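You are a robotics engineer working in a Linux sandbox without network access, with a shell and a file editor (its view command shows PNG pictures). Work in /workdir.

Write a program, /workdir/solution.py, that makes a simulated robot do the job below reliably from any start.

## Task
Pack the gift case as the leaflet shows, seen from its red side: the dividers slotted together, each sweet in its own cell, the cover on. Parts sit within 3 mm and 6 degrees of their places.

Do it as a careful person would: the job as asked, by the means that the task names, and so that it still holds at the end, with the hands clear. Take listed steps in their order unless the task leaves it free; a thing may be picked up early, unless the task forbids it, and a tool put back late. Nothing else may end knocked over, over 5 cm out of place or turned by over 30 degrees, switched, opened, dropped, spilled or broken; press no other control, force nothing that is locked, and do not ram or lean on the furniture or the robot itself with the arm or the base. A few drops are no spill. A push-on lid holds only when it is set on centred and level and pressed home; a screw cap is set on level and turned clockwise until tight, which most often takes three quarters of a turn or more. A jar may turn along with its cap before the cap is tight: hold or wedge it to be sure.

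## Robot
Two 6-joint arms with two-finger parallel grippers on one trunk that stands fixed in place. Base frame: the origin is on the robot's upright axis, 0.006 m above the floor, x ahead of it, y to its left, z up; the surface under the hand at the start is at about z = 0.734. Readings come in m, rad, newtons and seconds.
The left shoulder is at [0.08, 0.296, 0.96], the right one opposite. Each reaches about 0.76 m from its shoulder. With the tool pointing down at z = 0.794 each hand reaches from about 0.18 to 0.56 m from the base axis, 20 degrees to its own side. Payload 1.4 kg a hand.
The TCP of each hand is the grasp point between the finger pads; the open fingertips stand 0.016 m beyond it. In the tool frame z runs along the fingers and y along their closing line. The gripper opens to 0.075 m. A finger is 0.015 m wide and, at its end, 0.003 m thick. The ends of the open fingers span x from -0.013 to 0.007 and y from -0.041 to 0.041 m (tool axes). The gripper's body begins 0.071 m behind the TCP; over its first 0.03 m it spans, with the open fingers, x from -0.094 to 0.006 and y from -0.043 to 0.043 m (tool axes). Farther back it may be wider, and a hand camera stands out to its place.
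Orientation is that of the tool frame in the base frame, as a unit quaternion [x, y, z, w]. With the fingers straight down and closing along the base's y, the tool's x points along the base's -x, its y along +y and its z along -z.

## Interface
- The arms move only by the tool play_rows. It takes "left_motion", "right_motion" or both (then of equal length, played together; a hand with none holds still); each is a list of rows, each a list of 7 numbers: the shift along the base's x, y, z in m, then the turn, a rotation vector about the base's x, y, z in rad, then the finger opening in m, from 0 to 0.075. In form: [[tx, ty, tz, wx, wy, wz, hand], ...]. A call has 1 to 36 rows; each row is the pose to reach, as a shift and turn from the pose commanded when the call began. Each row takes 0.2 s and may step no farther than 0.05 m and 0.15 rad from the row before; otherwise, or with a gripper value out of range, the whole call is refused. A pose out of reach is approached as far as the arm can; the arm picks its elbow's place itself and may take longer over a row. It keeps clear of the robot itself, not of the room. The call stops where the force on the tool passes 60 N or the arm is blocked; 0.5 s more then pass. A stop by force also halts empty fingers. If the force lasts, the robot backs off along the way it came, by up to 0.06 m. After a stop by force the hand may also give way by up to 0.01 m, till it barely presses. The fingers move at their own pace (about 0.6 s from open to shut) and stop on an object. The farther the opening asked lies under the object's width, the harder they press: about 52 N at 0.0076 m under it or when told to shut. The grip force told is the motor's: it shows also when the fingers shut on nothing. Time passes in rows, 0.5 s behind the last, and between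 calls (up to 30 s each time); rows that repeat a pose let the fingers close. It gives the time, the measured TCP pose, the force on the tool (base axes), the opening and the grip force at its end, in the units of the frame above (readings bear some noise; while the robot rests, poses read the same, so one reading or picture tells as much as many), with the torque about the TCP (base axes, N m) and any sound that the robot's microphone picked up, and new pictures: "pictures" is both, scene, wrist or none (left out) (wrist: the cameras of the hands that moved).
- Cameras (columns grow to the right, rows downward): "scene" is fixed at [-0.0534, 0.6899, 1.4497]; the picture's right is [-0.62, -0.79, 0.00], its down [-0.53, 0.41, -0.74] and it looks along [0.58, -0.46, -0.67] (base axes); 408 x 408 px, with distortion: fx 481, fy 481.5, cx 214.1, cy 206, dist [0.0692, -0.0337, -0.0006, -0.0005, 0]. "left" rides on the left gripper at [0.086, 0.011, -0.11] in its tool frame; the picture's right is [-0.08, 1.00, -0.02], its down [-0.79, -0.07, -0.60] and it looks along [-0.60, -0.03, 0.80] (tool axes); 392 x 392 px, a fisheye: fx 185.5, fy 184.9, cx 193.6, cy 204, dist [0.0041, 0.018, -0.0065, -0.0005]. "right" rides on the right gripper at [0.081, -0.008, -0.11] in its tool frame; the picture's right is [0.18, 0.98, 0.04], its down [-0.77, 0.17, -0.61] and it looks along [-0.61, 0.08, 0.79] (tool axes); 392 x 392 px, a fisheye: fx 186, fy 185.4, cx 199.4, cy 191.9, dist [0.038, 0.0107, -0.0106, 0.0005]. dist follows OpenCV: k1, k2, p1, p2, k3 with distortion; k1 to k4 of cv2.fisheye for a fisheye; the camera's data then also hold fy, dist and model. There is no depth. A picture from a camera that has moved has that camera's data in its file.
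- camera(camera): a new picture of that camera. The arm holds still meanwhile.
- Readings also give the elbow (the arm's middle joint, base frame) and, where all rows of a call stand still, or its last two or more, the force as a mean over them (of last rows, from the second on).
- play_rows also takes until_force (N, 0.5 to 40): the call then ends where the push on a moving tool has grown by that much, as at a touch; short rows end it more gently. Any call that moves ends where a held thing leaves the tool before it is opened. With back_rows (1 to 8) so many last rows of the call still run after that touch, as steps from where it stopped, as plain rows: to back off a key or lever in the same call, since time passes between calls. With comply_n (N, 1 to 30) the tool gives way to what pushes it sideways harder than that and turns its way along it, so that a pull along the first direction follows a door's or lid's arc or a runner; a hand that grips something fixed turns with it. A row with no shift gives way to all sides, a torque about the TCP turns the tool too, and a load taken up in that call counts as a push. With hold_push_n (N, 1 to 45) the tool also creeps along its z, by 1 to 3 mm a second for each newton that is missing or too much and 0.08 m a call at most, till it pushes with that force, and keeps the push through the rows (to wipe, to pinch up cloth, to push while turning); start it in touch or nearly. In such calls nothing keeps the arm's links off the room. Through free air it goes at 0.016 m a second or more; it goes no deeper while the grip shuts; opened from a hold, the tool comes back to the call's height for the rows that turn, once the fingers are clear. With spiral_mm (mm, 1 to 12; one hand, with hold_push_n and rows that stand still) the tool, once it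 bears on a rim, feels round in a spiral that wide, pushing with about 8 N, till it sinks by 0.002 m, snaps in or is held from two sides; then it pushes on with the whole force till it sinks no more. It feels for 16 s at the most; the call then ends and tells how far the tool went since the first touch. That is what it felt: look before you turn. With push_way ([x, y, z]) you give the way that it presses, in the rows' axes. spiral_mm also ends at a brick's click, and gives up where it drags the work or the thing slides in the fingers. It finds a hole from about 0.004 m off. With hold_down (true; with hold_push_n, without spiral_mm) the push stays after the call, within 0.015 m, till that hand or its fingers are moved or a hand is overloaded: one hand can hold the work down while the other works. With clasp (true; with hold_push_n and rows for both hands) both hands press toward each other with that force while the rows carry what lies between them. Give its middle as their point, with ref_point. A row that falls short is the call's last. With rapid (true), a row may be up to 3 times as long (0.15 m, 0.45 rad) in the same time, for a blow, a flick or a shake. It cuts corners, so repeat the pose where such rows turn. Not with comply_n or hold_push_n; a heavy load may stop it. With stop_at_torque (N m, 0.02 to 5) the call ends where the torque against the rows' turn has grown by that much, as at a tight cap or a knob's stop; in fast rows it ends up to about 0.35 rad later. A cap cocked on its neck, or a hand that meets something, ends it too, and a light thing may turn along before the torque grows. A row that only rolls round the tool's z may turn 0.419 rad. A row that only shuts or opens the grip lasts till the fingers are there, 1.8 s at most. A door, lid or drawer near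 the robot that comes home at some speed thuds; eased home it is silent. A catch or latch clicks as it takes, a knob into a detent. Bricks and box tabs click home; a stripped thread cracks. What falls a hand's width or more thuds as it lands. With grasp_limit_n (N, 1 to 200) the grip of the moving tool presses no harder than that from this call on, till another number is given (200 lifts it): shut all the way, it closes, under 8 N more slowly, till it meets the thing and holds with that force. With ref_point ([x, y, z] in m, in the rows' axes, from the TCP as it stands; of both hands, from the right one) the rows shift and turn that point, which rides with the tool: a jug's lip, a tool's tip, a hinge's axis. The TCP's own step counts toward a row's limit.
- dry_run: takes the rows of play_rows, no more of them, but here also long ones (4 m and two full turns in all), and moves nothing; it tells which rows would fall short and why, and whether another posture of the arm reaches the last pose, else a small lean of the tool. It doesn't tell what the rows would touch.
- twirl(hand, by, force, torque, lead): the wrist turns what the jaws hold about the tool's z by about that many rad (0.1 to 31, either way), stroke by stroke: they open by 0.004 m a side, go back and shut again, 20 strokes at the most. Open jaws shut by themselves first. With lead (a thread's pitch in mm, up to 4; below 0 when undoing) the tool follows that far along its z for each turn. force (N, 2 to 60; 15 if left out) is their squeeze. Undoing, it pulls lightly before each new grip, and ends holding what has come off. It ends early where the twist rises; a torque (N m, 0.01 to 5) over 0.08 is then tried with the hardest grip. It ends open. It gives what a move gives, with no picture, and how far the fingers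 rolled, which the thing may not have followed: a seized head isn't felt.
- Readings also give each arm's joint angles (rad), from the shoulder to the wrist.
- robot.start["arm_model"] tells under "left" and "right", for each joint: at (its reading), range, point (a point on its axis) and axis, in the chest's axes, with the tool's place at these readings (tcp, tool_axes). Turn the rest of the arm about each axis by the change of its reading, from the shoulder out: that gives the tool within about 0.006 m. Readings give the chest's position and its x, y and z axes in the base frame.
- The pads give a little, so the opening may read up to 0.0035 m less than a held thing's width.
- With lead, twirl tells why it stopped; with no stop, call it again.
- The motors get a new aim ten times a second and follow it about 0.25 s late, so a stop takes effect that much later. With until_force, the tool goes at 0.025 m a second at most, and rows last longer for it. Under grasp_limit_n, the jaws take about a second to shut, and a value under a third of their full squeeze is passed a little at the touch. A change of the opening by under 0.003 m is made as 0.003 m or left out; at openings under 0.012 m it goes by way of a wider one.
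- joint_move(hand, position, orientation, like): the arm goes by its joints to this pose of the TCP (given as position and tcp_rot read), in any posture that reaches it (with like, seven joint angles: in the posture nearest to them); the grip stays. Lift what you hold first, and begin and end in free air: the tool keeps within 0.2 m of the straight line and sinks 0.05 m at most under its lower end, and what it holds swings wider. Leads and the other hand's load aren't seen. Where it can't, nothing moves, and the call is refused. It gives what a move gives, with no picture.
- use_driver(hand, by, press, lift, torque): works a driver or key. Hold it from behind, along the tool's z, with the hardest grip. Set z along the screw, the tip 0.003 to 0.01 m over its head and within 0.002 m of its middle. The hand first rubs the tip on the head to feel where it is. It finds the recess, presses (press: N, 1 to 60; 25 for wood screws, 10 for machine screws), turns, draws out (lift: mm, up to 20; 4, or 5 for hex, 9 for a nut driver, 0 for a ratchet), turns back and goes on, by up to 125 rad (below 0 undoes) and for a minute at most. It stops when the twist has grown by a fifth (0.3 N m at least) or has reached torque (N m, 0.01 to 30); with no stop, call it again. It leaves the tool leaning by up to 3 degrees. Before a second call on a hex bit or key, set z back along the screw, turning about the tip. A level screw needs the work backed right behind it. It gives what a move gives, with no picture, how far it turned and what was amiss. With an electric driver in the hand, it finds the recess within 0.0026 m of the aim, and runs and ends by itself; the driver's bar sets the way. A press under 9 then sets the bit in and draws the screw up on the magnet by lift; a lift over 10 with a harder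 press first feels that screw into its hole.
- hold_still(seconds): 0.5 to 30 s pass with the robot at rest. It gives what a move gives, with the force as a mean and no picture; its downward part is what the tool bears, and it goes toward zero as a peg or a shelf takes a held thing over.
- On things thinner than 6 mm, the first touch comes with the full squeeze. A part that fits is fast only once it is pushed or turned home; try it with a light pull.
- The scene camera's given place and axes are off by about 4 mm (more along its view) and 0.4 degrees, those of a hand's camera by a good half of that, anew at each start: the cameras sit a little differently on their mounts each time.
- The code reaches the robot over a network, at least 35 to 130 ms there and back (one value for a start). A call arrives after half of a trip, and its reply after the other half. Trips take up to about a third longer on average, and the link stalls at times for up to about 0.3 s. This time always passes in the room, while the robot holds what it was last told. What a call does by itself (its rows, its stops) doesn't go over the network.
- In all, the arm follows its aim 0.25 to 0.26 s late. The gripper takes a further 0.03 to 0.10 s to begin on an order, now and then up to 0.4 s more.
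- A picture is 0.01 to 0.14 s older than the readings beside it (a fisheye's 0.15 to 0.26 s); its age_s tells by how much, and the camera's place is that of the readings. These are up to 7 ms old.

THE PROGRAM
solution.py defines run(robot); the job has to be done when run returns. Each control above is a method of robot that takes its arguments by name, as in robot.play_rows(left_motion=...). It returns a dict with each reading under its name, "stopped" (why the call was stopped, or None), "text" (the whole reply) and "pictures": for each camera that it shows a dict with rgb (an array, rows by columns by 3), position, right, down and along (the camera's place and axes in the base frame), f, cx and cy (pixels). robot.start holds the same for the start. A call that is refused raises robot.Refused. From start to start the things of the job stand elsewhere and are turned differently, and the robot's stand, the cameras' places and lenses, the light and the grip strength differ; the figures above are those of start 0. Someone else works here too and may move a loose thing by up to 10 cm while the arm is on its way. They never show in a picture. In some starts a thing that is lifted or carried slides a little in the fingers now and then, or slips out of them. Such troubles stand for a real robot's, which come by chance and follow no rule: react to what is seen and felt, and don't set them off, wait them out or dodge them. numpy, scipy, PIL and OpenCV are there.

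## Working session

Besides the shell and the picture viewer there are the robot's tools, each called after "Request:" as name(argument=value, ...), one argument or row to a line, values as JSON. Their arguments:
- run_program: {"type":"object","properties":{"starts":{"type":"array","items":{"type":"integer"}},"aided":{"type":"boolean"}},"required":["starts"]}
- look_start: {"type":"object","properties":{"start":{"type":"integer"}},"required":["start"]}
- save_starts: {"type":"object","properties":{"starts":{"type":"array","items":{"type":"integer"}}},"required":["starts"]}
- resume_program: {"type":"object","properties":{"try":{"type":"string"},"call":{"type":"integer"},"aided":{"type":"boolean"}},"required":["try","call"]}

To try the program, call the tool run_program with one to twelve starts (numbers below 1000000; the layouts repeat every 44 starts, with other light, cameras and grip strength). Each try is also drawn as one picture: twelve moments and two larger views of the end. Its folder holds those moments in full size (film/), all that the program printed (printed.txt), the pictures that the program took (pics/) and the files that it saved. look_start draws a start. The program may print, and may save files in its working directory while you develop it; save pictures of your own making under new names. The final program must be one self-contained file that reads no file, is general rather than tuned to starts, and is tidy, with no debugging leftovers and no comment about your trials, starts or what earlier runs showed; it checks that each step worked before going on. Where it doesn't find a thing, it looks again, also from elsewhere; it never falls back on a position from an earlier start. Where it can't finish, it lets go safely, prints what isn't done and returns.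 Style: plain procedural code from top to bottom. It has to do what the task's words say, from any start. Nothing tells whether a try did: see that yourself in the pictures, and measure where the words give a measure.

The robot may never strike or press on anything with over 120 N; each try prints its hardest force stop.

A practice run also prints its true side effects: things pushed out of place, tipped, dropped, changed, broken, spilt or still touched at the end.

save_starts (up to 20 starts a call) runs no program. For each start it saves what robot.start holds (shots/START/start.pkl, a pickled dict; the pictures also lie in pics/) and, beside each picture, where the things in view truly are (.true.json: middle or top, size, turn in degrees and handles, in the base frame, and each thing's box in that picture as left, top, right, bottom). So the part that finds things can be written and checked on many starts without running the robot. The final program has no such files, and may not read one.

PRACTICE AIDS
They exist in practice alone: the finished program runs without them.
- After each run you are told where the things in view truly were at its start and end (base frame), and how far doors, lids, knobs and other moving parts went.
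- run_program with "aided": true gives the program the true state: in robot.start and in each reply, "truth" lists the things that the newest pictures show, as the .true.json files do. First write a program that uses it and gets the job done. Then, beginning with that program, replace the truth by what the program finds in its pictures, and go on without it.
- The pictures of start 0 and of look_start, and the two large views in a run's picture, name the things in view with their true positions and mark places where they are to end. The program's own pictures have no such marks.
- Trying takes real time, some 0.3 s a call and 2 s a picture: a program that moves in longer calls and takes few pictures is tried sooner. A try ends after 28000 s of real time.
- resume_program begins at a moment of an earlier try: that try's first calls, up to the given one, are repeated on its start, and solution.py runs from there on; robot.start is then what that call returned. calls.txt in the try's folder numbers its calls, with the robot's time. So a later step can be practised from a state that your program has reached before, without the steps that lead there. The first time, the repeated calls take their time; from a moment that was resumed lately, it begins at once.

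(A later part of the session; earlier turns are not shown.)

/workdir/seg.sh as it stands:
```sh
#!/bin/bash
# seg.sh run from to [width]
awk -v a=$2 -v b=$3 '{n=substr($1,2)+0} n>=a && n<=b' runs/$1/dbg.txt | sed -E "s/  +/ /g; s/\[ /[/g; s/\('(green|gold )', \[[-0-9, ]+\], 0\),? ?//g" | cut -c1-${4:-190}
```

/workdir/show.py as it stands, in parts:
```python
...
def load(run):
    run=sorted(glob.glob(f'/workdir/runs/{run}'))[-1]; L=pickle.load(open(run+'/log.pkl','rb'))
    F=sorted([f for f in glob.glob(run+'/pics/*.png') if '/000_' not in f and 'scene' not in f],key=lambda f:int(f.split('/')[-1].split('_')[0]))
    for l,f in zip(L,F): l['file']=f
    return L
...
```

```bash
cd /workdir && grep -n -B1 -A22 "^SWEET_SHAPES\|^def sweet_solids" src/20_models.py | cut -c1-200 | head -50; cat > t27.py <<'E'
import sys,re,ast
import numpy as np
names={10:'bee',11:'pun',12:'jam',13:'rum',14:'mar'}
kinds=sys.argv[1].split(',')
for r in sys.argv[2:]:
    kind=None; cur=[]; out=[]; c0=0; n=0
    for l in open(r+'/dbg.txt'):
        m=re.match(r'\[(\d+)\] result \((\d), (\d)\) (\d+)',l)
        if m or 'STEP last' in l or 'STEP cover' in l:
            if cur: out.append((kind,c0,cur))
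            cur=[]; kind=None
            if m: kind=names[int(m[4])]; c0=m[1]; on=True
        m=re.match(r'\[(\d+)\] plan (\w)\w+ (\S+) \[\s*(\S+)\s+(\S+)',l)
        if m: cur.append(f"{m[2]} p{float(m[4]):.0f} y{float(m[5]):.0f}")
        m=re.match(r'\[(\d+)\] grasp \[\s*(\S+)\s+([^\s\]]+)\s*\] (\S+)',l)
        if m: cur.append(f"g({float(m[2]):.1f},{float(m[3]):.1f},{float(m[4]):.1f})")
        if 'put_sweet' in l or 'let_go' in l: on=False
        m=re.match(r'\[(\d+)\] squeeze (\S+) (\[.*\])',l)
        if m and kind and on: cur.append(f"{float(m[2]):.1f}:{np.mean(ast.literal_eval(m[3])):.1f}")
        m=re.match(r'\[(\d+)\]   fit held \S+ \S+ \[\s*(\S+)\s+(\S+)\s+(\S+)',l)
        if m and not any(c.startswith('h(') for c in cur): cur.append(f"h({float(m[2]):.1f},{float(m[3]):.1f},{float(m[4]):.1f})")
    for k,c,cur in out:
        if k in kinds: print(r[-7:],k,c,' '.join(cur))
E
python3 t27.py pun runs/036_start*
```

```text
108-
109:def sweet_solids(kind):
110-    """The part of a sweet that tells its kind, and its cup or base."""
111-    arc = np.radians([-25, 0, 20, 40, 60, 80])
112-    parts = {BEEHIVE: [([(17.8, 0), (17.5, 5), (15.6, 12), (11.8, 20), (7, 26), (3.5, 29.1)], BEEHIVE)],
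113-             PUNCH: [([(15.6, 10), (15.6, 22), (14.1, 23.5)], PUNCH), ([(14.8, 0), (16.8, 10.7)], CUP)],
114-             JAM: [([(9.15, 15), (9.15, 21.5)], JAM), ([(17.05, 10.2), (17.05, 13)], JAM),
115-                   ([(16.2, 0), (17, 3), (17, 18.45), (15.95, 21.45)], CUP)],
116-             RUM: [(zip(13.6 * np.cos(arc), 14.8 + 14.3 * np.sin(arc)), RUM), ([(15, 0), (17.05, 13.8)], CUP)],
117-             MARZIPAN: [(zip(16.3 * np.cos(arc), 13.65 + 15.4 * np.sin(arc)), MARZIPAN), ([(15, 0), (17.9, 10.5)], CUP)]}[kind]
118-    return [(lathe(profile), material) for profile, material in parts]
119-
120-
121-def cover_solids():
122-    """All that shows of the clear cover is the gold seal on its knob, and from outside the gold band round its top."""
123-    band = [(r, z) for r in (91.5, 92.1) for z in (COVER_PLATE - 6, COVER_PLATE + 0.05)]
124-    body, seal = box((-91.5, 91.5), (-91.5, 91.5), (0, COVER_PLATE)), lathe([(KNOB, COVER_TOP - 0.5), (KNOB, COVER_TOP)], 24)
125-    return mitred_walls(band, [BAND] * 4) + [(body, ANYTHING), (seal, SEAL)]
126-
127-
128-def fingertip_solids(opening):
129-    """The ends of both fingers in tool axes; the opening is in mm."""
130-    tip = np.r_[box((6, -4.4), (0, 2.65), [15]), box((6, -30), (0, 7.5), [-12])] + [0, opening / 2, 0]
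131-    return [(tip * [1, s, 1], FINGER) for s in (1, -1)] + [(box((-40, 7), (-50, 50), (-14, -11.5)), OTHER)]
_start0 pun 341 l p28 y-2 g(0.4,0.8,-0.5) 33.7:0.5 33.1:0.1 32.3:0.5 31.1:0.2 31.4:0.3 31.4:0.4 30.3:0.5
_start0 pun 410 l p28 y-2 g(0.9,0.0,-0.3) 33.7:0.1 31.4:0.3 31.7:0.4 32.8:0.0 30.7:0.3 30.7:0.3 29.7:0.8 h(2.0,-0.2,-0.9)
_start0 pun 578 l p24 y-9 g(0.7,-0.6,-0.6) 33.4:0.8 33.4:0.7 h(2.8,-0.2,-1.8)
_start2 pun 365 l p44 y-4 g(1.0,-0.7,-0.5) 34.0:0.1 32.8:0.3 32.8:0.3 31.0:0.9 h(3.4,-0.8,-1.4)
_start2 pun 430 l p44 y-26 g(0.9,0.3,-0.4) 33.0:0.4 33.2:0.2 32.1:0.3 31.5:0.9 h(-0.8,0.1,1.9)
_start2 pun 582 l p36 y-4 g(-0.3,0.6,0.1) 32.5:1.2 h(1.6,-0.1,-0.0)
_start2 pun 623 r p32 y41
_start2 pun 636 r p32 y34 g(-0.8,0.5,0.6) 33.5:0.4 31.7:1.1 h(0.1,-0.0,0.2)
_start2 pun 680 r p32 y34 g(-4.2,0.5,3.7) 33.0:1.3 h(0.3,-0.1,-0.1)
start20 pun 275 l p28 y-15 g(-0.2,-0.1,0.4) 32.8:1.0 h(2.7,-0.2,-1.5)
start20 pun 318 l p28 y-45 g(-0.4,-0.9,-0.3) 32.7:0.6 32.2:1.0 h(-0.4,-0.3,0.1)
start20 pun 412 l p28 y-8 g(-0.1,-0.1,0.5) 32.7:0.7 31.9:1.3 h(3.4,-0.1,-2.6)
start25 pun 246 r p36 y14 g(-0.1,-0.6,0.5) 33.8:1.4 h(-1.8,-0.2,0.6)
start25 pun 297 l p20 y-31 g(0.6,0.0,0.1) 32.7:3.7 h(-0.6,-0.2,0.4)
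start25 pun 518 r p32 y-1
start25 pun 531 r p32 y-1 g(0.1,-1.1,-0.2) 34.2:2.1 h(1.7,0.2,-0.6)
start34 pun 222 r p40 y50 g(-0.1,0.7,-0.0) 33.6:1.2 33.6:0.8 h(-4.7,-0.2,-1.3)
start34 pun 377 r p48 y42 g(-0.6,1.2,0.7) 32.2:1.5 h(-0.2,-0.1,-0.3)
start36 pun 268 l p44 y10 g(0.4,0.1,-0.6) 33.7:1.1 h(-2.6,0.1,0.6)
start36 pun 308 l p44 y-5 g(0.3,-0.3,-0.4) 34.0:0.5 32.1:2.2 h(0.3,-0.0,-0.8)
start36 pun 390 l p36 y-12 g(0.4,1.2,-0.7) 32.4:2.8 h(1.1,0.2,0.2)
_start7 pun 230 l p36 y3 g(-0.1,0.4,-0.6) 32.8:1.0 h(1.1,-0.1,-1.0)
_start7 pun 270 l p36 y3 g(0.7,-0.6,-1.0) 32.8:1.4 h(0.2,0.1,-0.4)
_start7 pun 347 l p28 y26 g(-0.5,0.4,-0.4) 33.4:0.6 32.8:1.1 h(2.9,-0.2,-2.4)
_start9 pun 232 r p32 y42 g(0.5,0.9,-0.6) 33.5:0.6 33.5:1.1 33.3:0.1
_start9 pun 272 r p32 y42 g(-1.1,0.1,-0.2) 33.4:0.3 33.4:0.3 32.5:0.3 31.8:0.9 h(1.4,0.1,-1.6)
_start9 pun 342 r p28 y27 g(1.4,-1.4,-2.1) 33.7:0.3 32.9:0.5 33.0:0.4 32.1:0.7 32.2:0.7 31.5:1.0 h(0.7,0.0,-0.6)
_start9 pun 544 r p36 y57 g(-0.4,-0.2,0.7) 33.4:0.9 h(1.3,0.2,-1.5)
```

```bash
cd /workdir && python3 - <<'E'
import pickle,numpy as np
for r,name in (('036_start0','punch'),('036_start34','jam'),('036_start2','punch')):
    L=pickle.load(open(f'runs/{r}/log.pkl','rb'))
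    seen=None
    for e in L:
        ts=[t for t in (e['truth'] or []) if t['name'].startswith(name)]
        k=sorted({(tuple(t['size']),tuple(sorted(t.keys()))) for t in ts})
        if ts and k!=seen:
            print(r,e['call'],[x[0] for x in k]); seen=k; last=ts[0]
    print(last)
E
ls x*.py; ls runs | tail -60 | tr '\n' ' '
```

```text
036_start0 4 [(0.034, 0.034, 0.026)]
{'name': 'punch cake', 'centre': [0.481, 0.285, 0.751], 'size': [0.034, 0.034, 0.026], 'yaw': 52.0, 'tilt': 0, 'foot_top_z': [0.738, 0.764]}
036_start34 3 [(0.037, 0.037, 0.024)]
{'name': 'jam biscuit', 'centre': [0.509, 0.23, 0.755], 'size': [0.037, 0.037, 0.024], 'yaw': 29.0, 'tilt': 0, 'foot_top_z': [0.743, 0.767]}
036_start2 3 [(0.035, 0.035, 0.026)]
{'name': 'punch cake', 'centre': [0.606, 0.236, 0.765], 'size': [0.035, 0.035, 0.026], 'yaw': -104.0, 'tilt': 0, 'foot_top_z': [0.751, 0.778]}
x.py
x1.py
x2.py
xbase.py
013_start24 013_start30 013_start7 014_start20 014_start24 014_start30 014_start7 015_start20 015_start21 016_start0 016_start20 016_start25 016_start36 016_start7 016_start9 017_start0 017_start2 017_start20 017_start25 017_start34 017_start36 017_start7 017_start9 018_start20 019_start20 020_start0 021_start0 022_start0 022_start2 022_start20 022_start25 022_start34 022_start36 022_start7 022_start9 023_start0 023_start34 023_start7 024_start0 025_start0 026_start0 027_start0 028_start20 029_start0 030_start0 031_start0 032_start0 033_start0 034_start0 035_start20 035_start36 035_start9 036_start0 036_start2 036_start20 036_start25 036_start34 036_start36 036_start7 036_start9 
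```

```bash
cd /workdir && cat x2.py res.py; ./seg.sh 036_start34 929 1030 170 | grep -v "grip<pinch" | cut -c1-170
```

```text
F=open('o.txt','w'); CUR={}
def seize(job,h,*a):
    robot=job['robot']; s=mm(job)*1000; rng=np.random.default_rng(0); mode=CUR['mode']
    rd=lambda r:(round(r[h+'_grip_width']*1000/s,1),r[h+'_gripper_force'],'X' if r['stopped'] else '')
    def g(ws,**k): return rd(robot.play_rows(**{h+'_motion':[[0,0,0,0,0,0,w/1000] for w in ws]},**k))
    print('KIND',CUR,round(s,3),file=F)
    for n in np.arange(35,28,-0.75):
        out=[]
        for k in range(5):
            w=n*s+rng.uniform(-.35,.35)
            if mode=='pos':
                g([w+6],grasp_limit_n=200); g([w+3]); a=g([w])
            elif mode=='one':
                g([w+6],grasp_limit_n=200); g([w+3]); a=g([w],grasp_limit_n=1)
            else:
                g([w+9],grasp_limit_n=200); a=g([w],grasp_limit_n=7)
            b=rd(robot.hold_still(seconds=1)); out.append((a,b))
        print(n,' '.join(f'{a[0]}:{a[1]}{a[2]}'+(f'/{b[0]}:' if b[0]!=a[0] else '/')+f'{b[1]}' for a,b in out),file=F,flush=True)
        if n<34 and max(o[1][1] for o in out[-3:])<0.35: break
    r=robot.play_rows(**{h+'_motion':[[0,0,0,0,0,0,.045]]+[[0,0,.01*k,0,0,0,.045] for k in range(1,6)]}); note_readings(job,r); job[h].update(aim=read_pose(r,h),synced=False)
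    return False
def run(robot):
    job=begin(robot); survey(job); k=int(robot.start['left_position'][0]*1e4)
    for sweet in sorted(job['sweets'],key=lambda s:s['kind']):
        if sweet['kind'] in (11,12,14):
            k+=1; CUR.update(kind=sweet['kind'],mode=['pos','one','seven'][k%3])
            hand=plan_sweet(job,sweet,sweet['point'],sweet['point'])[1]
            for _ in range(3):
                if spot_sweet(job,hand,sweet):
                    _,_,pitch,yaw,_=plan_sweet(job,sweet,sweet['point'],sweet['point'],[hand]); take_sweet(job,hand,sweet,yaw,pitch); break
def RESUME(robot,run,call):
    import pickle
    L=pickle.load(open(f'/workdir/runs/{run}/log.pkl','rb')); job=[l for l in L if l['call']==call][0]['job']; job['robot']=robot
    for l in L:
        if l['call']<=call and l['truth']: robot.note({'truth':l['truth']})
    for h in HANDS: job[h].setdefault('holding',job[h]['opening']==0)
    DSTATE['call']=call
    return job
def FINE(name):
    t=min(DSTATE['truth'][name],key=lambda t:abs(INCASE(t)).max()); c=TRUE('gift case')
    return INCASE(t).round(1),round(float(wrap(t['yaw']-c['yaw'],90)),1),t['tilt'],((np.array(t['foot_top_z'])-c['foot_top_z'][0])/(c['size'][0]/184)).round(1),(np.array(c['centre'])*1000).round(1)
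[929] fit case 0.86 554 [0.75 1.11 -0.04 -0.09 -0.35 -0.19]
[929] fit item 0.96 96 [3.78 -3.71 2.22 0.03 0.03 -0.01]
[929] result (0, 0) 12 [-52.2 52.6 5.8] 5.637 ('jam b', [-51.4, 51.7, 17.2], 0)
[929] plan left 4.445 [24. -47.71 -47.71] [0. 0. 0.]
[930] mv r travel<park [254.2 -450.3 999.4] lag [2.6 -1. -0.6] [3 9 -7 -3 0 0] F [0.7, -1.0, 0.0] w 0.0416 0 
[931] mv l travel<take_sweet [497. -46.5 822.5] lag [6. 1.9 -1.1] [-11 21 -36 14 -8 -13] F [-3.4, 3.2, 0.2] w 0.0412 0.1 
[932] mv l glide<take_sweet [495.2 -50.2 801.4] lag [5.9 0.4 2.8] [-8 14 -37 17 -8 -13] F [0.2, -0.5, -0.5] w 0.0412 0.2 
[933] fit case 0.67 474 [-0.33 -0.28 -0.45 0.03 0.02 -0.03]
[933] fit item 0.97 121 [-0.5 1.21 1.74 -0. 0.03 0.02]
[934] mv l steer<take_sweet [489.4 -50. 785.2] lag [5.1 1. -0.8] [-9 12 -18 1 -11 -18] F [-0.1, -0.2, 0.5] w 0.0412 0.1 
[935] mv l ease<take_sweet [490.4 -51.7 772.4] lag [5.9 -0.1 2. ] [-9 15 -36 16 -14 -21] F [-0.8, 0.3, 0.4] w 0.0412 0 
[936] fit case 0.72 456 [-0.69 -0.8 -0.44 -0.01 0.12 -0.08]
[936] fit item 0.91 96 [-0.71 1. 1.02 0.01 0.06 0.01]
[937] mv l steer<take_sweet [489.2 -51.4 768.7] lag [5.7 -0.4 1.3] [-7 16 -36 15 -9 -16] F [-0.1, 0.1, 0.2] w 0.0412 0.1 
[937] grasp [-0.4 -0.95] 0.1142
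[944] squeeze 34.42 [2.7, 2.8, 2.8, 3.7, 2.6]
[945] mv l steer<put_sweet [485.1 -48.2 764.7] lag [5.1 -0.2 -5.8] [-7 28 -30 1 -10 -16] F [1.6, -1.0, 1.0] w 0.0357 3.3 
[946] mv l steer<put_sweet [482.9 -46.6 765.5] lag [4. 0. -8.6] [-7 35 -34 5 -11 -13] F [1.1, -1.2, -0.4] w 0.0357 3.4 
[947] mv l steer<put_sweet [482.5 -46.1 768.8] lag [2.4 -0. -8.4] [-4 34 -35 12 -8 -10] F [1.5, -0.7, -0.5] w 0.0357 2.9 
[948] mv l steer<put_sweet [483.2 -45.4 769.6] lag [1.4 0.4 -8. ] [-4 34 -38 20 -8 -8] F [-0.3, 0.1, -0.4] w 0.0357 2.9 
[949] fit held 0.98 64 [-2.17 -0.06 2.66 -0.01 -0.02 -0. ]
[949] fit case 0.71 425 [0.05 -0.37 0.22 -0.09 0.09 -0.07]
[950] mv l steer<put_sweet [484.9 -46. 769.4] lag [1.6 0.4 -6.1] [-4 31 -40 24 -6 -5] F [0.1, 0.0, 0.1] w 0.0357 3 
[951] mv l steer<put_sweet [485.9 -46.8 768.1] lag [1.9 0. -6.2] [-4 29 -35 18 -8 -9] F [0.4, -0.4, -0.2] w 0.0357 3 
[952] mv l steer<put_sweet [485.2 -46.2 768. ] lag [2.3 -0.1 -5. ] [-4 26 -32 14 -8 -12] F [-2.1, 1.7, -0.7] w 0.0357 2.4 
[953] mv l steer<put_sweet [485.7 -46.4 768.2] lag [3.2 -0.9 -3.5] [-5 22 -28 8 -11 -15] F [0.1, 0.0, -0.2] w 0.0357 3.4 
[954] mv l steer<put_sweet [485.6 -46.5 768.3] lag [3.8 -1.6 -3.2] [-4 19 -22 -2 -12 -14] F [0.8, 0.0, 0.3] w 0.0357 2.5 
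[955] mv l steer<put_sweet [483.7 -44.9 768.3] lag [2.7 -0.7 -3. ] [-5 16 -18 1 -14 -15] F [-0.6, 0.3, 0.1] w 0.0357 2.7 
[956] mv l steer<put_sweet [485.4 -46. 769.5] lag [3.8 -0.9 -1.5] [-6 16 -25 6 -15 -17] F [3.4, -3.3, -1.8] w 0.0357 2.9 
[957] mv l steer<put_sweet [484.6 -45.4 768.7] lag [3.5 -0.7 -1.1] [-6 19 -34 16 -16 -18] F [-1.8, 2.2, -0.5] w 0.0357 2.1 
[957] now [-0.36 0.09 4.67 -0.1 0.25 -0.07]
[958] mv l let_go<pack_sweet [487.7 -47.8 769.9] lag [3.3 -1. -1. ] [-4 14 -22 5 -8 -5] F [-2.0, 1.1, 0.5] w 0.0357 2.8 
[959] mv l grip<let_go [487.8 -47.8 769.9] lag [3.2 -1.2 -1. ] [-4 14 -23 6 -9 -11] F [-1.1, 2.0, -0.2] w 0.0418 0.1 
[964] squeeze 40.08 [0.0, 0.1, 0.0, 0.0, 0.1]
[965] mv l glide<rise [490.5 -47.7 810.5] lag [2.9 0.4 -9.5] [-3 36 -34 10 1 -9] F [0.5, -0.3, -1.3] w 0.0418 0 
[966] mv l travel<park [256.8 450.6 996.7] lag [6.7 0.8 -3.3] [9 15 -4 -18 -7 0] F [1.0, 0.0, 0.2] w 0.0418 0.1 
[967] mv r travel<look_at [516.6 -36.8 835.2] lag [3. -1. 3.7] [-4 12 -38 19 1 -2] F [-1.0, -1.3, -0.7] w 0.0416 0 
[968] fit case 0.92 524 [0.85 1.08 -0.35 -0.1 -0.23 -0.11]
[968] fit item 0.98 98 [1.18 -2.22 1.94 -0. 0.04 -0.01]
[968] result (0, 0) 12 [-53. 53.8 5.8] 4.196 ('jam b', [-52.5, 53.6, 17.2], 0)
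[968] plan left 3.842 [24. -40.23 -40.23] [0. 0. 0.]
[969] mv r travel<park [254.6 -449.3 999.7] lag [2.9 0.1 -0.1] [8 5 -6 -3 2 2] F [0.3, -0.6, 0.2] w 0.0416 0 
[970] mv l travel<take_sweet [495.5 -46.9 821.9] lag [6. 0.9 -1.7] [-10 21 -32 7 -11 -13] F [-1.0, 2.0, -0.4] w 0.0418 0.1 
[971] mv l glide<take_sweet [493.9 -49.6 800.1] lag [6.1 0.2 1.5] [-9 14 -31 9 -9 -15] F [1.0, -0.6, 0.5] w 0.0418 0 
[972] fit case 0.72 520 [0.18 0.43 -0.66 0.15 -0.03 0.04]
[972] fit item 0.91 116 [-0.64 1.08 1.56 0.02 -0.01 0. ]
[973] mv l steer<take_sweet [489. -48.6 786.2] lag [5.9 1.1 -0.9] [-10 18 -31 9 -9 -17] F [-0.1, -0.9, 0.4] w 0.0418 0 
[974] mv l steer<take_sweet [488.3 -49. 786.1] lag [5.8 1.4 -0.5] [-11 19 -34 14 -13 -20] F [-0.1, 0.6, 0.2] w 0.0418 0.1 
[975] mv l ease<take_sweet [489.3 -51.1 772.7] lag [7. -0.1 2.5] [-12 13 -33 10 -17 -16] F [3.4, -2.2, -0.5] w 0.0418 0 
[976] fit case 0.73 455 [0.25 0.09 0.16 0.03 0.17 0.02]
[976] fit item 0.9 92 [-1.09 1.23 1.52 0.01 -0.03 -0. ]
[977] mv l steer<take_sweet [486.2 -49.9 766.4] lag [4.8 -0.1 -0.5] [-9 15 -26 6 -14 -12] F [0.3, 0.1, 0.1] w 0.0418 0 
[978] mv l steer<take_sweet [486.8 -50. 768.1] lag [4.2 0.1 -0.6] [-8 16 -28 11 -12 -7] F [-1.8, 0.9, 0.3] w 0.0418 0 
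[979] mv l steer<take_sweet [488.2 -50.6 766.7] lag [4.8 -0.4 -2.4] [-7 17 -22 -1 -12 -13] F [-0.5, 0.3, 0.3] w 0.0418 0.1 
[979] grasp [0.21 -0.74] -1.883
[986] squeeze 34.81 [2.7, 2.8, 2.0, 2.4, 2.6]
[987] mv l steer<put_sweet [486. -49. 768.1] lag [5.7 -0.8 -4.2] [-8 26 -32 2 -12 -12] F [1.5, -1.0, 0.6] w 0.0363 2.4 
[988] mv l steer<put_sweet [483.4 -46.8 768.5] lag [4.3 0.1 -6.6] [-8 26 -24 -2 -11 -10] F [1.7, -2.0, -1.9] w 0.0363 2.6 
[989] mv l steer<put_sweet [482.6 -45.8 768.5] lag [2.3 1.3 -9.1] [-7 31 -25 5 -10 -11] F [1.6, 0.0, -0.6] w 0.0363 3.1 
[990] mv l steer<put_sweet [484.3 -47. 772.4] lag [2.4 1.4 -7.8] [-7 28 -26 9 -11 -10] F [0.0, 0.4, -0.8] w 0.0363 2.9 
[991] fit held 0.86 78 [-1.42 -0.12 0.83 0.01 -0.02 -0. ]
[991] fit case 0.7 432 [0.02 -0.21 -0.01 -0.02 0.09 -0. ]
[992] mv l steer<put_sweet [484.4 -46.9 772.1] lag [1.9 1.7 -6.3] [-7 25 -27 14 -10 -10] F [-0.2, -1.0, 0.1] w 0.0363 2.3 
[993] mv l steer<put_sweet [485.7 -48. 773.7] lag [2.6 0.6 -3.1] [-6 22 -32 18 -9 -9] F [-1.3, 0.1, 0.1] w 0.0363 2.9 
[994] mv l steer<put_sweet [487.2 -49.2 773.6] lag [4.6 -1.1 -0.2] [-5 18 -34 12 -7 -9] F [0.5, 0.1, 0.3] w 0.0363 2.4 
[995] mv l steer<put_sweet [484.8 -47. 769.9] lag [4.2 -0.4 -1.2] [-5 19 -31 12 -6 -9] F [-1.1, 1.7, -0.3] w 0.0363 3 
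[995] now [-0.25 0.03 2.28 0.08 0.02 0.01]
[996] mv l let_go<pack_sweet [488.8 -48.9 769.8] lag [4. -0.4 -2.5] [-4 18 -25 4 -5 -11] F [-1.4, 1.5, -0.4] w 0.0363 3.1 
[997] mv l grip<let_go [488.8 -49. 770. ] lag [3.9 -0.7 -2.2] [-4 16 -22 1 -4 -10] F [-0.9, 1.1, 0.5] w 0.0412 0 
[1002] squeeze 39.51 [0.2, 0.1, 0.1, 0.1, 0.0]
[1003] mv l glide<rise [491.1 -49. 810.6] lag [2.4 0.2 -9.6] [-3 31 -24 2 -2 -10] F [-1.0, 0.1, -0.9] w 0.0412 0.1 
[1004] mv l travel<park [256.8 450.4 996.6] lag [6.6 0.6 -3.5] [10 16 -4 -17 -6 1] F [1.5, -0.8, -0.5] w 0.0412 0.2 
[1005] mv r travel<look_at [511.8 -35.3 835. ] lag [0.3 -0.8 3.5] [-2 -14 15 -6 -1 -1] F [-1.1, -1.3, 0.0] w 0.0416 0 
[1006] fit case 0.88 528 [0.48 0.78 -0.61 -0.09 -0.29 -0.12]
[1006] fit item 0.96 97 [3.52 -3.32 1.57 0.04 0.05 -0.03]
[1006] result (0, 0) 12 [-52.7 53.8 5.8] 4.395 ('jam b', [-52.5, 53.6, 17.2], 0)
[1006] plan left 3.849 [24. -40.23 -40.23] [0. 0. 0.]
[1007] mv r travel<park [253.6 -449.2 998.9] lag [2.2 0. -0.8] [7 7 -4 -2 4 3] F [0.8, 0.1, 0.1] w 0.0416 0.1 
[1008] mv l travel<take_sweet [496.1 -45.7 823.9] lag [6.4 1.9 0.2] [-11 17 -32 10 -7 -14] F [0.9, -0.3, 1.4] w 0.0412 0.1 
[1009] mv l glide<take_sweet [494.9 -48.2 800.9] lag [6.9 1.5 2.2] [-11 15 -37 16 -8 -12] F [0.2, -0.3, 1.4] w 0.0412 0 
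[1010] fit case 0.7 525 [-0.33 0.01 -0.64 0.11 0.07 0.05]
[1010] fit item 0.96 112 [-0.53 0.97 1.56 0.02 0.05 0.01]
[1011] mv l steer<take_sweet [488.5 -50.7 787. ] lag [6.1 0.2 0.3] [-8 19 -37 14 -8 -17] F [-0.1, 0.6, -0.5] w 0.0412 0 
[1012] mv l ease<take_sweet [487.9 -50.5 771.1] lag [6.4 -0.2 1.7] [-9 8 -19 -2 -12 -18] F [-1.8, 2.0, 0.5] w 0.0412 0 
[1013] fit case 0.71 452 [-0.11 -0.36 -0.77 -0.04 0.05 -0.02]
[1013] fit item 0.87 89 [-0.49 0.93 0.64 -0. -0.05 -0. ]
[1014] mv l steer<take_sweet [486.5 -48.7 766.8] lag [4.4 0.6 -0.8] [-8 14 -23 6 -12 -15] F [-1.6, 1.0, 0.9] w 0.0412 0.1 
[1015] mv l steer<take_sweet [488.7 -50. 768.3] lag [5.1 -0. -0.9] [-8 20 -36 14 -10 -12] F [1.1, 0.5, 0.2] w 0.0412 0.1 
[1015] grasp [-0.36 -0.23] -0.4143
[1022] squeeze 35 [0.1, 0.0, 0.1, 0.0, 0.0]
[1030] squeeze 34.04 [0.1, 0.0, 0.0, 0.0, 0.1]
```

```bash
cd /workdir && cat runs/035_start20/o.txt runs/035_start9/o.txt | cut -c1-130; grep "mv l" runs/036_start34/dbg.txt | grep -E "park|left the|reach|stop" | cut -c1-230
```

```text
KIND {'kind': np.int64(11), 'mode': 'pos'} 0.917
35.0 35.1:0.6/0.3 35.1:0.0/0.0 35.1:0.2/0.0 34.3:0.1/0.1 35.1:0.1/0.0
34.25 34.3:0.1/0.1 34.3:0.1/0.0 34.3:0.1/0.0 34.3:0.0/0.0 34.3:0.0/0.1
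33.5 34.3:0.0/0.0 32.9:0.6/0.0 34.3:0.0/0.1 33.3:0.0/0.1 34.3:0.0/0.1
KIND {'kind': np.int64(11), 'mode': 'one'} 0.918
35.0 35.4:0.1/0.1 35.4:0.0/0.2 34.2:0.8/1.0 34.4:0.8/0.9 35.4:0.0/0.0
34.25 34.4:0.4/0.3 34.8:0.2/0.3 34.8:0.6/0.5 33.9:1.0X/0.5 35.1:0.0/0.0
33.5 32.9:1.4/0.5 32.4:1.2/1.2 32.7:1.5/1.2 32.9:1.0/1.2 32.9:0.7/33.2:0.3
32.75 31.2:1.0/1.4 32.7:1.4X/1.9 31.7:1.4/1.5 32.0:0.6/1.3 32.4:1.2X/0.9
32.0 34.8:1.5/1.3 35.1:1.3/1.2 30.2:1.9X/2.0 31.7:1.0/1.0 31.7:1.0X/1.0
31.25 34.2:1.0/1.3 31.7:0.0X/0.0 30.8:1.4/0.8 30.8:1.0/1.2 30.2:1.9/1.4
30.5 29.3:1.0/1.1 29.6:1.3/1.0 29.9:1.5/1.3 30.2:1.2/1.1 29.3:0.9/1.2
29.75 29.6:1.7X/1.5 29.9:1.4X/1.1 30.2:1.3/1.2 29.3:0.8/29.0:1.0 28.3:1.3/0.8
29.0 29.6:0.9/0.8 27.8:0.9/1.3 28.1:0.7/2.0 29.3:1.1/0.9 28.3:1.2X/1.3
28.25 27.8:1.3X/1.5 31.2:0.9/0.7 31.2:0.8/0.9 27.1:1.6X/27.5:1.6 27.5:1.5/27.8:1.5
KIND {'kind': np.int64(12), 'mode': 'seven'} 0.918
35.0 35.4:1.3/1.1 35.1:2.9/2.2 34.7:3.9X/4.2 34.2:9.4/9.4 35.4:1.9/1.2
34.25 34.2:9.1/9.4 34.2:9.9/9.8 36.3:0.0/0.0 34.7:3.7/3.4 34.2:8.8/8.4
33.5 34.4:6.1/6.2 34.4:4.8/5.3 34.4:4.9/5.2 34.2:11.9/33.5:3.5 33.9:2.1/2.1
32.75 31.1:3.7X/32.0:0.0 33.2:0.0/0.0 32.0:0.1/0.1 34.2:0.1/0.1 32.3:0.0/0.0
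KIND {'kind': np.int64(12), 'mode': 'pos'} 0.919
35.0 35.4:0.1/0.0 34.7:1.2/1.4 34.7:0.4/0.5 35.0:0.5/0.5 35.0:0.5/0.0
34.25 35.0:0.1/0.3 34.4:2.4X/2.4 34.7:1.5/1.2 33.5:9.0/9.3 34.7:0.9/1.0
33.5 33.8:0.0X/0.1 32.9:0.0/0.0 33.8:0.1/0.1 32.9:0.1/0.2 33.8:0.0/0.0
KIND {'kind': np.int64(14), 'mode': 'one'} 0.919
35.0 35.4:0.6X/0.4 35.4:0.6/0.1 34.4:1.0/1.4 33.8:2.4/1.8 34.2:1.5/1.7
34.25 34.4:0.9/1.4 34.7:0.9/0.7 35.0:0.9/34.7:0.2 33.2:2.7/3.1 34.7:1.2X/0.7
33.5 33.2:3.3/3.3 32.9:3.7X/3.5 33.5:2.5/2.5 32.9:3.1X/3.4 34.4:1.6/1.3
32.75 31.3:7.8X/8.4 33.5:2.8/2.8 32.3:4.9X/4.7 32.0:2.2X/32.3:0.1 32.3:0.1/0.1
32.0 31.1:0.1/0.1 31.1:0.0/0.0 31.1:0.1/0.1 31.1:0.0/0.0 31.1:0.1/0.0
KIND {'kind': np.int64(11), 'mode': 'pos'} 1.034
35.0 34.9:0.8/0.0 34.9:0.1/0.5 35.9:0.0/34.9:0.2 35.1:0.0/0.0 35.1:0.1/0.1
34.25 34.2:0.5/0.1 34.3:0.5/0.4 34.3:0.7/0.2 34.4:0.2/0.7 34.4:0.4/0.1
33.5 33.6:0.6/1.3 32.0:1.6X/1.6 32.0:1.4/1.4 33.2:0.4X/0.6 32.2:2.1/32.0:1.6
32.75 31.5:1.7X/1.8 31.9:1.8X/1.3 32.4:0.0X/0.3 32.7:0.6/32.6:0.8 32.8:1.0/0.4
32.0 30.5:2.0X/1.8 31.5:0.9X/31.7:1.3 30.6:2.1/2.3 30.9:1.5X/1.2 32.0:0.7/0.6
31.25 30.5:2.3X/1.7 31.7:0.8X/1.0 31.1:0.1X/31.3:0.8 31.4:0.5X/0.2 29.6:1.5/2.2
30.5 30.8:1.0/1.6 29.6:1.2X/1.8 29.7:1.1X/29.8:1.7 30.8:1.4/1.0 29.7:1.3X/1.6
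29.75 28.3:2.3X/3.1 30.1:0.1X/29.6:1.3 29.8:1.4/1.3 30.1:0.4/1.0 28.0:1.7/2.3
29.0 29.2:1.2X/1.2 27.9:2.0X/2.5 29.2:1.2X/0.7 27.9:2.5X/1.8 29.2:0.7/1.8
28.25 27.9:1.7X/1.7 27.4:2.4X/2.2 27.2:2.7X/27.0:2.9 25.8:5.2X/28.3:1.9 28.5:1.3X/1.7
KIND {'kind': np.int64(11), 'mode': 'one'} 1.035
35.0 34.4:0.5/0.6 34.5:0.6/0.4 33.6:0.8/1.3 33.8:0.8/33.6:0.9 35.7:0.0/0.1
34.25 34.8:0.9/0.4 34.0:0.1/0.3 34.2:0.7/0.4 34.2:0.6X/0.2 34.3:0.4/0.7
33.5 33.4:1.6X/0.5 33.6:0.8/0.9 33.0:1.1X/1.8 33.1:0.9X/33.2:0.9 34.2:0.5/34.0:0.1
32.75 31.4:1.1X/2.0 33.4:0.4/0.2 32.6:0.6X/1.0 32.8:0.6/0.9 33.0:0.5/0.4
32.0 32.0:1.6/1.0 31.4:1.3X/1.5 31.7:1.5X/1.5 31.9:1.7X/1.2 32.0:1.3X/1.0
31.25 31.4:2.7X/31.7:0.9 31.7:1.2X/1.2 31.7:1.0X/1.2 30.1:2.7X/2.6 31.7:1.5X/1.7
30.5 29.3:3.5X/3.5 29.9:2.3X/3.0 33.0:0.6/0.6 31.5:1.2/1.9 30.1:3.6X/30.8:0.7
29.75 29.0:1.2X/1.3 29.2:1.1X/1.2 30.4:0.7/0.6 30.4:1.1/0.5 28.8:1.0/1.7
29.0 28.3:2.4X/1.6 29.4:1.0/0.4 28.6:1.6X/1.2 27.4:2.6X/29.2:1.4 28.5:1.8X/28.6:1.4
28.25 27.9:1.9X/28.0:2.2 29.2:15.4/26.9:3.4 28.3:2.4/2.9 27.2:2.8X/2.7 31.1:0.7/1.1
KIND {'kind': np.int64(12), 'mode': 'seven'} 1.035
35.0 35.3:0.9/1.4 34.3:9.2/8.9 34.9:2.8/2.8 34.3:9.5/9.0 35.5:1.0/1.0
34.25 34.9:2.6/2.3 34.8:4.1/3.8 34.7:4.6/4.7 34.2:10.4/0.0 34.2:0.0/0.1
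33.5 34.2:0.1/0.0 33.1:0.2/0.2 34.2:0.1/0.0 33.5:0.1/0.1 32.6:0.2/0.0
KIND {'kind': np.int64(12), 'mode': 'pos'} 1.035
35.0 35.5:0.0/0.4 34.9:2.9/3.1 34.2:9.2/9.3 34.9:4.0/3.1 35.2:1.9/1.9
34.25 34.9:3.1/3.6 34.7:4.2/4.0 34.2:10.0/9.7 34.9:3.6/3.2 34.2:9.1/9.3
33.5 34.5:6.9/6.0 34.3:6.2/6.7 34.5:5.7/6.1 34.3:6.8/6.3 34.4:4.9/34.5:6.0
32.75 34.0:11.0/11.2 34.0:10.1/10.4 34.0:10.9/11.0 34.0:10.4/11.3 34.0:10.7/11.1
32.0 33.6:18.0/18.6 31.8:0.9/1.7 32.0:1.2/0.8 32.0:0.2/0.5 32.2:0.5/0.8
31.25 31.7:2.2/2.5 31.9:0.6/1.6 32.0:0.6/0.6 31.7:3.1/3.1 30.8:9.3/8.7
30.5 27.0:30.0X/30.5:0.0 30.5:0.1/0.0 30.5:0.0/0.0 30.5:0.0/0.1 30.5:0.0/0.1
KIND {'kind': np.int64(14), 'mode': 'one'} 1.035
35.0 34.7:1.3/1.3 34.9:1.8X/1.3 34.4:2.7/2.2 34.8:1.7X/1.1 34.9:1.5/1.3
34.25 35.2:1.5/0.7 34.5:2.3/1.6 34.9:1.0/1.8 34.3:2.3X/2.5 33.9:3.2/3.3
33.5 34.4:2.6/2.0 34.0:2.9/3.0 34.4:1.9/2.5 34.0:2.9/2.4 33.6:3.6X/3.8
32.75 32.9:6.2/5.8 32.6:7.3X/7.9 32.3:8.6X/8.7 35.5:0.7/1.2 35.5:0.6/0.6
32.0 34.8:1.0/1.8 31.7:4.6X/3.8 31.7:4.5/4.9 32.9:1.9/1.5 32.4:3.1/2.8
31.25 32.0:3.6/3.5 31.0:6.8X/5.9 32.4:2.2/2.3 32.2:3.1/3.2 31.1:5.9/6.4
30.5 33.3:0.8/1.2 33.5:0.7/0.5 31.7:4.2/4.3 31.7:3.9/3.5 26.1:26.6X/30.5:0.1
29.75 29.2:2.9/3.0 30.2:1.4/0.4 29.7:1.9/2.2 29.2:2.4/2.8 28.9:3.6/3.3
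29.0 28.6:4.1/4.6 29.2:2.5/2.7 29.6:1.6/1.8 28.5:4.1/4.9 28.4:4.8/5.3
28.25 28.4:4.4X/5.0 28.4:2.5X/28.8:3.9 28.6:4.3/3.9 28.8:4.2/3.7 29.3:2.3/2.9
[21]   mv l travel<park [508.4 306.4 936.9] lag [ 2.4 -1.5 -2. ] [ 3  9 -6 -4 -3 -4] F [1.5, 0.3, -0.8] w 0.075 0 
[22]   mv l travel<park [253.5 450.4 999.4] lag [ 3.   0.2 -0.7] [ 5  7 -5 -4 -2  1] F [1.5, 0.8, -0.1] w 0.075 0 
[178]   mv l travel<park [253.1 449.6 999.7] lag [ 2.5  0.4 -0.4] [ 5  8 -7 -2  2  2] F [1.6, 0.6, -0.6] w 0.075 0.1 
[223]   mv l travel<park [253.4 448.9 998.4] lag [ 2.6 -0.  -1.6] [ 5  8 -2 -5 -1  4] F [1.3, 1.1, -0.1] w 0.075 0 
[335]   mv l travel<park [515.9 346.2 933.4] lag [ 1.8  0.3 -2.1] [  1  12 -11   3   5   1] F [4.1, 0.7, 0.2] w 0.0414 0.1 
[336]   mv l travel<park [252.6 451.5 999.7] lag [ 2.4  1.9 -0.3] [ 3 10 -9 -3  5  3] F [1.0, 1.2, 1.1] w 0.0414 0 
[378]   mv l travel<park [252.4 450.  999. ] lag [ 1.6  0.8 -1.1] [ 1  9 -5 -1  0  1] F [0.4, 0.1, 0.4] w 0.0414 0 
[423]   mv l grip<pinch [655.3 116.7 766.7] lag [ 0.4 -0.9  3. ] [ 0 -3 -4  6 -4  2] F [-2.0, 0.1, 0.2] w 0.0357 1.9 stopped in row 2 (left hand): the held thing left the tool; the commanded pose is now the measured one stopped in
[447]   mv l travel<park [513.5 297.2 922.3] lag [ 0.4 -1.1 -2.2] [ 2  5  1 -3 -2 -1] F [5.9, -1.1, 0.5] w 0.042 0 
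[448]   mv l travel<park [253.5 449.8 998.4] lag [ 2.6  0.2 -1.2] [ 2  6 -2 -6 -6 -4] F [1.2, -0.2, -0.3] w 0.042 0.1 
[527]   mv l travel<park [255.2 450.7 997.7] lag [ 4.7  0.3 -2.1] [ 7 13 -6 -9 -5 -1] F [0.4, -0.3, 0.0] w 0.0416 0 
[605]   mv l travel<park [517.3 270.5 926.5] lag [ 6.  -0.6 -4.3] [ -2  26 -23  -4  -8  -7] F [6.9, -1.1, 1.9] w 0.0412 0 
[606]   mv l travel<park [256.9 450.  997.5] lag [ 6.8  0.4 -2.8] [ 12  16  -7 -14  -4   4] F [0.2, -0.6, -0.5] w 0.0412 0 
[693]   mv l travel<park [493.7 289.  930.5] lag [ 6.3 -1.2 -3.7] [  3  27 -26  -1  -2 -10] F [6.2, 1.1, 0.8] w 0.0416 0.2 
[694]   mv l travel<park [255.4 451.2 997.5] lag [ 5.5  1.2 -2.6] [  6  19 -10  -9  -6  -4] F [-0.6, -1.3, -1.5] w 0.0416 0 
[768]   mv l travel<park [256.7 451.  997.1] lag [ 6.4  1.1 -2.6] [  8  14  -6 -16  -6   0] F [1.0, 0.6, 0.4] w 0.0412 0.1 
[804]   mv l travel<park [256.6 451.  996.7] lag [ 6.6  1.  -3.1] [ 10  18  -8 -14  -4   1] F [1.1, -0.2, -0.3] w 0.041 0 
[818]   mv l travel<park [256.6 450.3 996.4] lag [ 6.4  0.4 -3.4] [ 10  18  -6 -14  -6   2] F [1.4, -0.3, 0.0] w 0.041 0.1 
[853]   mv l travel<park [257.3 450.7 997. ] lag [ 7.1  0.8 -2.9] [ 10  19  -9 -14  -6   1] F [0.8, 0.4, 0.3] w 0.042 0 
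[886]   mv l travel<park [257.5 450.1 996.2] lag [ 7.3  0.3 -3.7] [ 12  20  -7 -15  -6   0] F [1.2, 1.6, -0.6] w 0.042 0.2 
[927]   mv l travel<park [257.  450.4 996.6] lag [ 6.8  0.4 -3.4] [ 11  20  -8 -12  -5   2] F [0.1, -0.1, 1.1] w 0.0412 0 
[966]   mv l travel<park [256.8 450.6 996.7] lag [ 6.7  0.8 -3.3] [  9  15  -4 -18  -7   0] F [1.0, 0.0, 0.2] w 0.0418 0.1 
[1004]   mv l travel<park [256.8 450.4 996.6] lag [ 6.6  0.6 -3.5] [ 10  16  -4 -17  -6   1] F [1.5, -0.8, -0.5] w 0.0412 0.2 
[1075]   mv l travel<park [256.9 450.2 996.2] lag [ 6.8  0.5 -3.6] [ 10  16  -4 -17  -8   0] F [0.7, 0.8, 0.5] w 0.0428 0.1 
[1147]   mv l travel<park [257.9 450.4 997.2] lag [ 7.9  0.8 -2.8] [ 12  22 -13 -12  -7   1] F [-0.3, 1.0, 0.0] w 0.0428 0 
[1218]   mv l travel<park [257.1 449.6 996.5] lag [ 7.2  0.1 -3.6] [ 13  16  -3 -18  -6   2] F [0.8, 1.3, 0.5] w 0.0426 0.1 
[1288]   mv l travel<park [257.5 449.4 997.1] lag [ 7.6 -0.3 -3. ] [ 15  17  -7 -15  -6   3] F [0.8, 0.7, 0.2] w 0.0426 0.1 
```

```bash
cd /workdir && for s in 20 7 25 9 36 0 2; do for h in l r; do echo -n "$s $h: "; grep "mv $h travel<park" runs/036_start$s/dbg.txt | grep -E "\[ ?2[45][0-9]" | sed -E 's/.*lag \[ *([-0-9.]+) .*F .*/\1/' | tr '\n' ' '; echo; done; done; ./seg.sh 036_start34 488 527 130 | grep "mv l" | cut -c1-130
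```

```text
20 l: 2. 1.7 1.9 3.8 2.4 1.3 0.6 2. 1.3 
20 r: 2.3 1.7 2.3 3. 5. 8.6 6.9 9.8 
7 l: -0.5 0.4 2.7 2.2 
7 r: 1.9 1.2 2.3 3.4 
25 l: 0.5 1.7 2.7 2.9 2.6 1.6 0.9 2.2 2.4 1.8 2.5 2.6 1.8 1.4 
25 r: -0.4 2.5 0.3 2.5 2.4 4.8 4.9 3.8 5.3 4. 5.2 4.6 4.9 
9 l: 3.4 1.5 2.6 5.5 8.1 7.6 9. 8.5 7.4 9. 
9 r: -0.8 2.9 2.4 2.7 2.8 2.1 2.5 0.7 2.2 3.3 2.2 1.4 2.5 1.7 1.9 1.4 
36 l: -1. 2.7 2.5 2.6 1.6 2. 
36 r: 0. 4.4 0.7 3.6 6.3 5.8 
0 l: 0.2 1.9 0.8 2. 2.4 
0 r: 2.5 2.4 0.7 3.9 6.7 
2 l: 1.3 3.1 1.7 2.6 3.3 3.2 1.9 2.6 3.1 2.4 
2 r: 3.5 2.8 2.9 4.4 6.6 7.4 7.1 6.4 6.9 
[489] mv l travel<take_sweet [629.5 269.8 816.6] lag [1.6 1.8 -6.5] [-5 23 -19 5 -8 -12] F [3.7, 0.2, 0.3] w 0.0488 0 
[490] mv l glide<take_sweet [632.7 269.7 802.8] lag [4.6 1.6 4.7] [-5 3 -20 6 -9 -10] F [0.0, 0.3, 0.1] w 0.0488 0 
[492] mv l steer<take_sweet [628.2 268.4 786.7] lag [4.1 1.2 2.6] [-4 6 -19 4 -9 -12] F [1.2, 0.1, 0.0] w 0.0488 0.1 
[493] mv l ease<take_sweet [627.9 268.3 771.4] lag [4.4 1.1 4.8] [-5 1 -18 6 -13 -16] F [-1.0, 0.6, 0.3] w 0.0488 0.2 
[495] mv l steer<take_sweet [627.2 267.8 768. ] lag [4.2 0.6 3.9] [-5 0 -13 0 -15 -12] F [1.0, 0.4, 0.6] w 0.0488 0.1 
[496] mv l grip<pinch [627.1 268.5 767.4] lag [4.2 2.8 3.3] [-7 2 -13 0 -8 -8] F [4.7, 0.4, -0.5] w 0.039 0.1 
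[497] mv l grip<pinch [627. 267.5 766.4] lag [4. 0.5 2.3] [-3 5 -15 1 -6 -6] F [-2.6, -0.2, 0.9] w 0.0367 5.1 
[503] mv l glide<rise [628.3 267.3 815.4] lag [0.5 1.5 -6.4] [-4 18 -11 1 -5 -6] F [-6.8, 0.3, 0.2] w 0.0367 5.9 
[504] mv l travel<put_sweet [546.7 -48.9 818.1] lag [2.1 0.2 -0.4] [-4 9 -16 5 -8 -8] F [-6.0, 5.0, 0.5] w 0.0367 5 
[505] mv l glide<put_sweet [546.5 -49.9 804.1] lag [3.3 1.1 -0.4] [-6 15 -29 15 -8 -7] F [3.6, -3.2, 0.0] w 0.0367 5.3 
[507] mv l steer<put_sweet [545.3 -49.4 795. ] lag [4.7 2.2 -0.7] [-10 8 -11 -4 -12 -12] F [6.5, -4.4, -0.2] w 0.0367 5.1 
[508] mv l steer<put_sweet [542.5 -51.3 793.7] lag [3.5 1.6 -0.5] [-8 12 -22 10 -11 -11] F [-6.9, 6.3, 1.0] w 0.0367 5.6 
[509] mv l ease<put_sweet [541.9 -52.3 773. ] lag [2.1 0.2 -1.6] [-5 11 -15 3 -12 -10] F [4.7, -3.6, -0.2] w 0.0367 5.4 
[511] mv l steer<put_sweet [543.2 -51.2 772.3] lag [2.8 1. -0.5] [-4 9 -16 5 -3 -8] F [-1.5, 1.8, 0.2] w 0.0367 5.7 
[512] mv l steer<put_sweet [541.4 -52.6 768.1] lag [0.4 -1.2 -3.4] [-1 11 -8 -3 -10 -10] F [-6.2, 4.5, 0.4] w 0.0367 5.4 
[513] mv l steer<put_sweet [541.9 -53. 771.4] lag [0.7 -1.2 -2.1] [-1 10 -11 1 -12 -13] F [3.5, -2.3, -0.6] w 0.0367 5.5 
[514] mv l steer<put_sweet [544.3 -50.8 772.2] lag [2.5 0.4 -0.7] [-4 9 -13 1 -8 -12] F [0.9, -2.3, 0.0] w 0.0367 5.9 
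[515] mv l steer<put_sweet [543.9 -50.7 771.5] lag [2.9 0.6 -1.4] [-5 12 -18 4 -9 -11] F [-3.0, 1.3, 0.8] w 0.0367 5.1 
[516] mv l steer<put_sweet [542.5 -49.8 768.8] lag [1.7 1.3 -4.7] [-5 14 -10 -1 -9 -10] F [-2.3, 0.9, -1.9] w 0.0367 5.4 
[517] mv l steer<put_sweet [542.9 -50.1 770.4] lag [0.9 1.2 -5.8] [-4 15 -8 -2 -8 -10] F [-0.4, 0.7, -0.8] w 0.0367 5.5 
[518] mv l steer<put_sweet [542.9 -50.1 770.5] lag [0.6 1.9 -7.1] [-5 16 -5 -3 -8 -9] F [0.7, -0.8, 0.0] w 0.0367 5.2 
[519] mv l let_go<pack_sweet [543. -50.7 771.9] lag [1.9 0.6 -1.1] [-5 12 -19 10 -10 -10] F [0.5, 0.4, -0.9] w 0.0367 5.2 
[520] mv l grip<let_go [544.3 -52.1 773.7] lag [2.8 -1.3 0.7] [-4 14 -29 13 -11 -7] F [-1.8, 1.3, 0.5] w 0.0416 0 
[526] mv l glide<rise [544.3 -52.7 814.3] lag [0.9 0.8 -9.4] [-2 22 -9 -4 -3 -5] F [0.4, 0.4, 0.3] w 0.0416 0.2 
[527] mv l travel<park [255.2 450.7 997.7] lag [4.7 0.3 -2.1] [7 13 -6 -9 -5 -1] F [0.4, -0.3, 0.0] w 0.0416 0 
```

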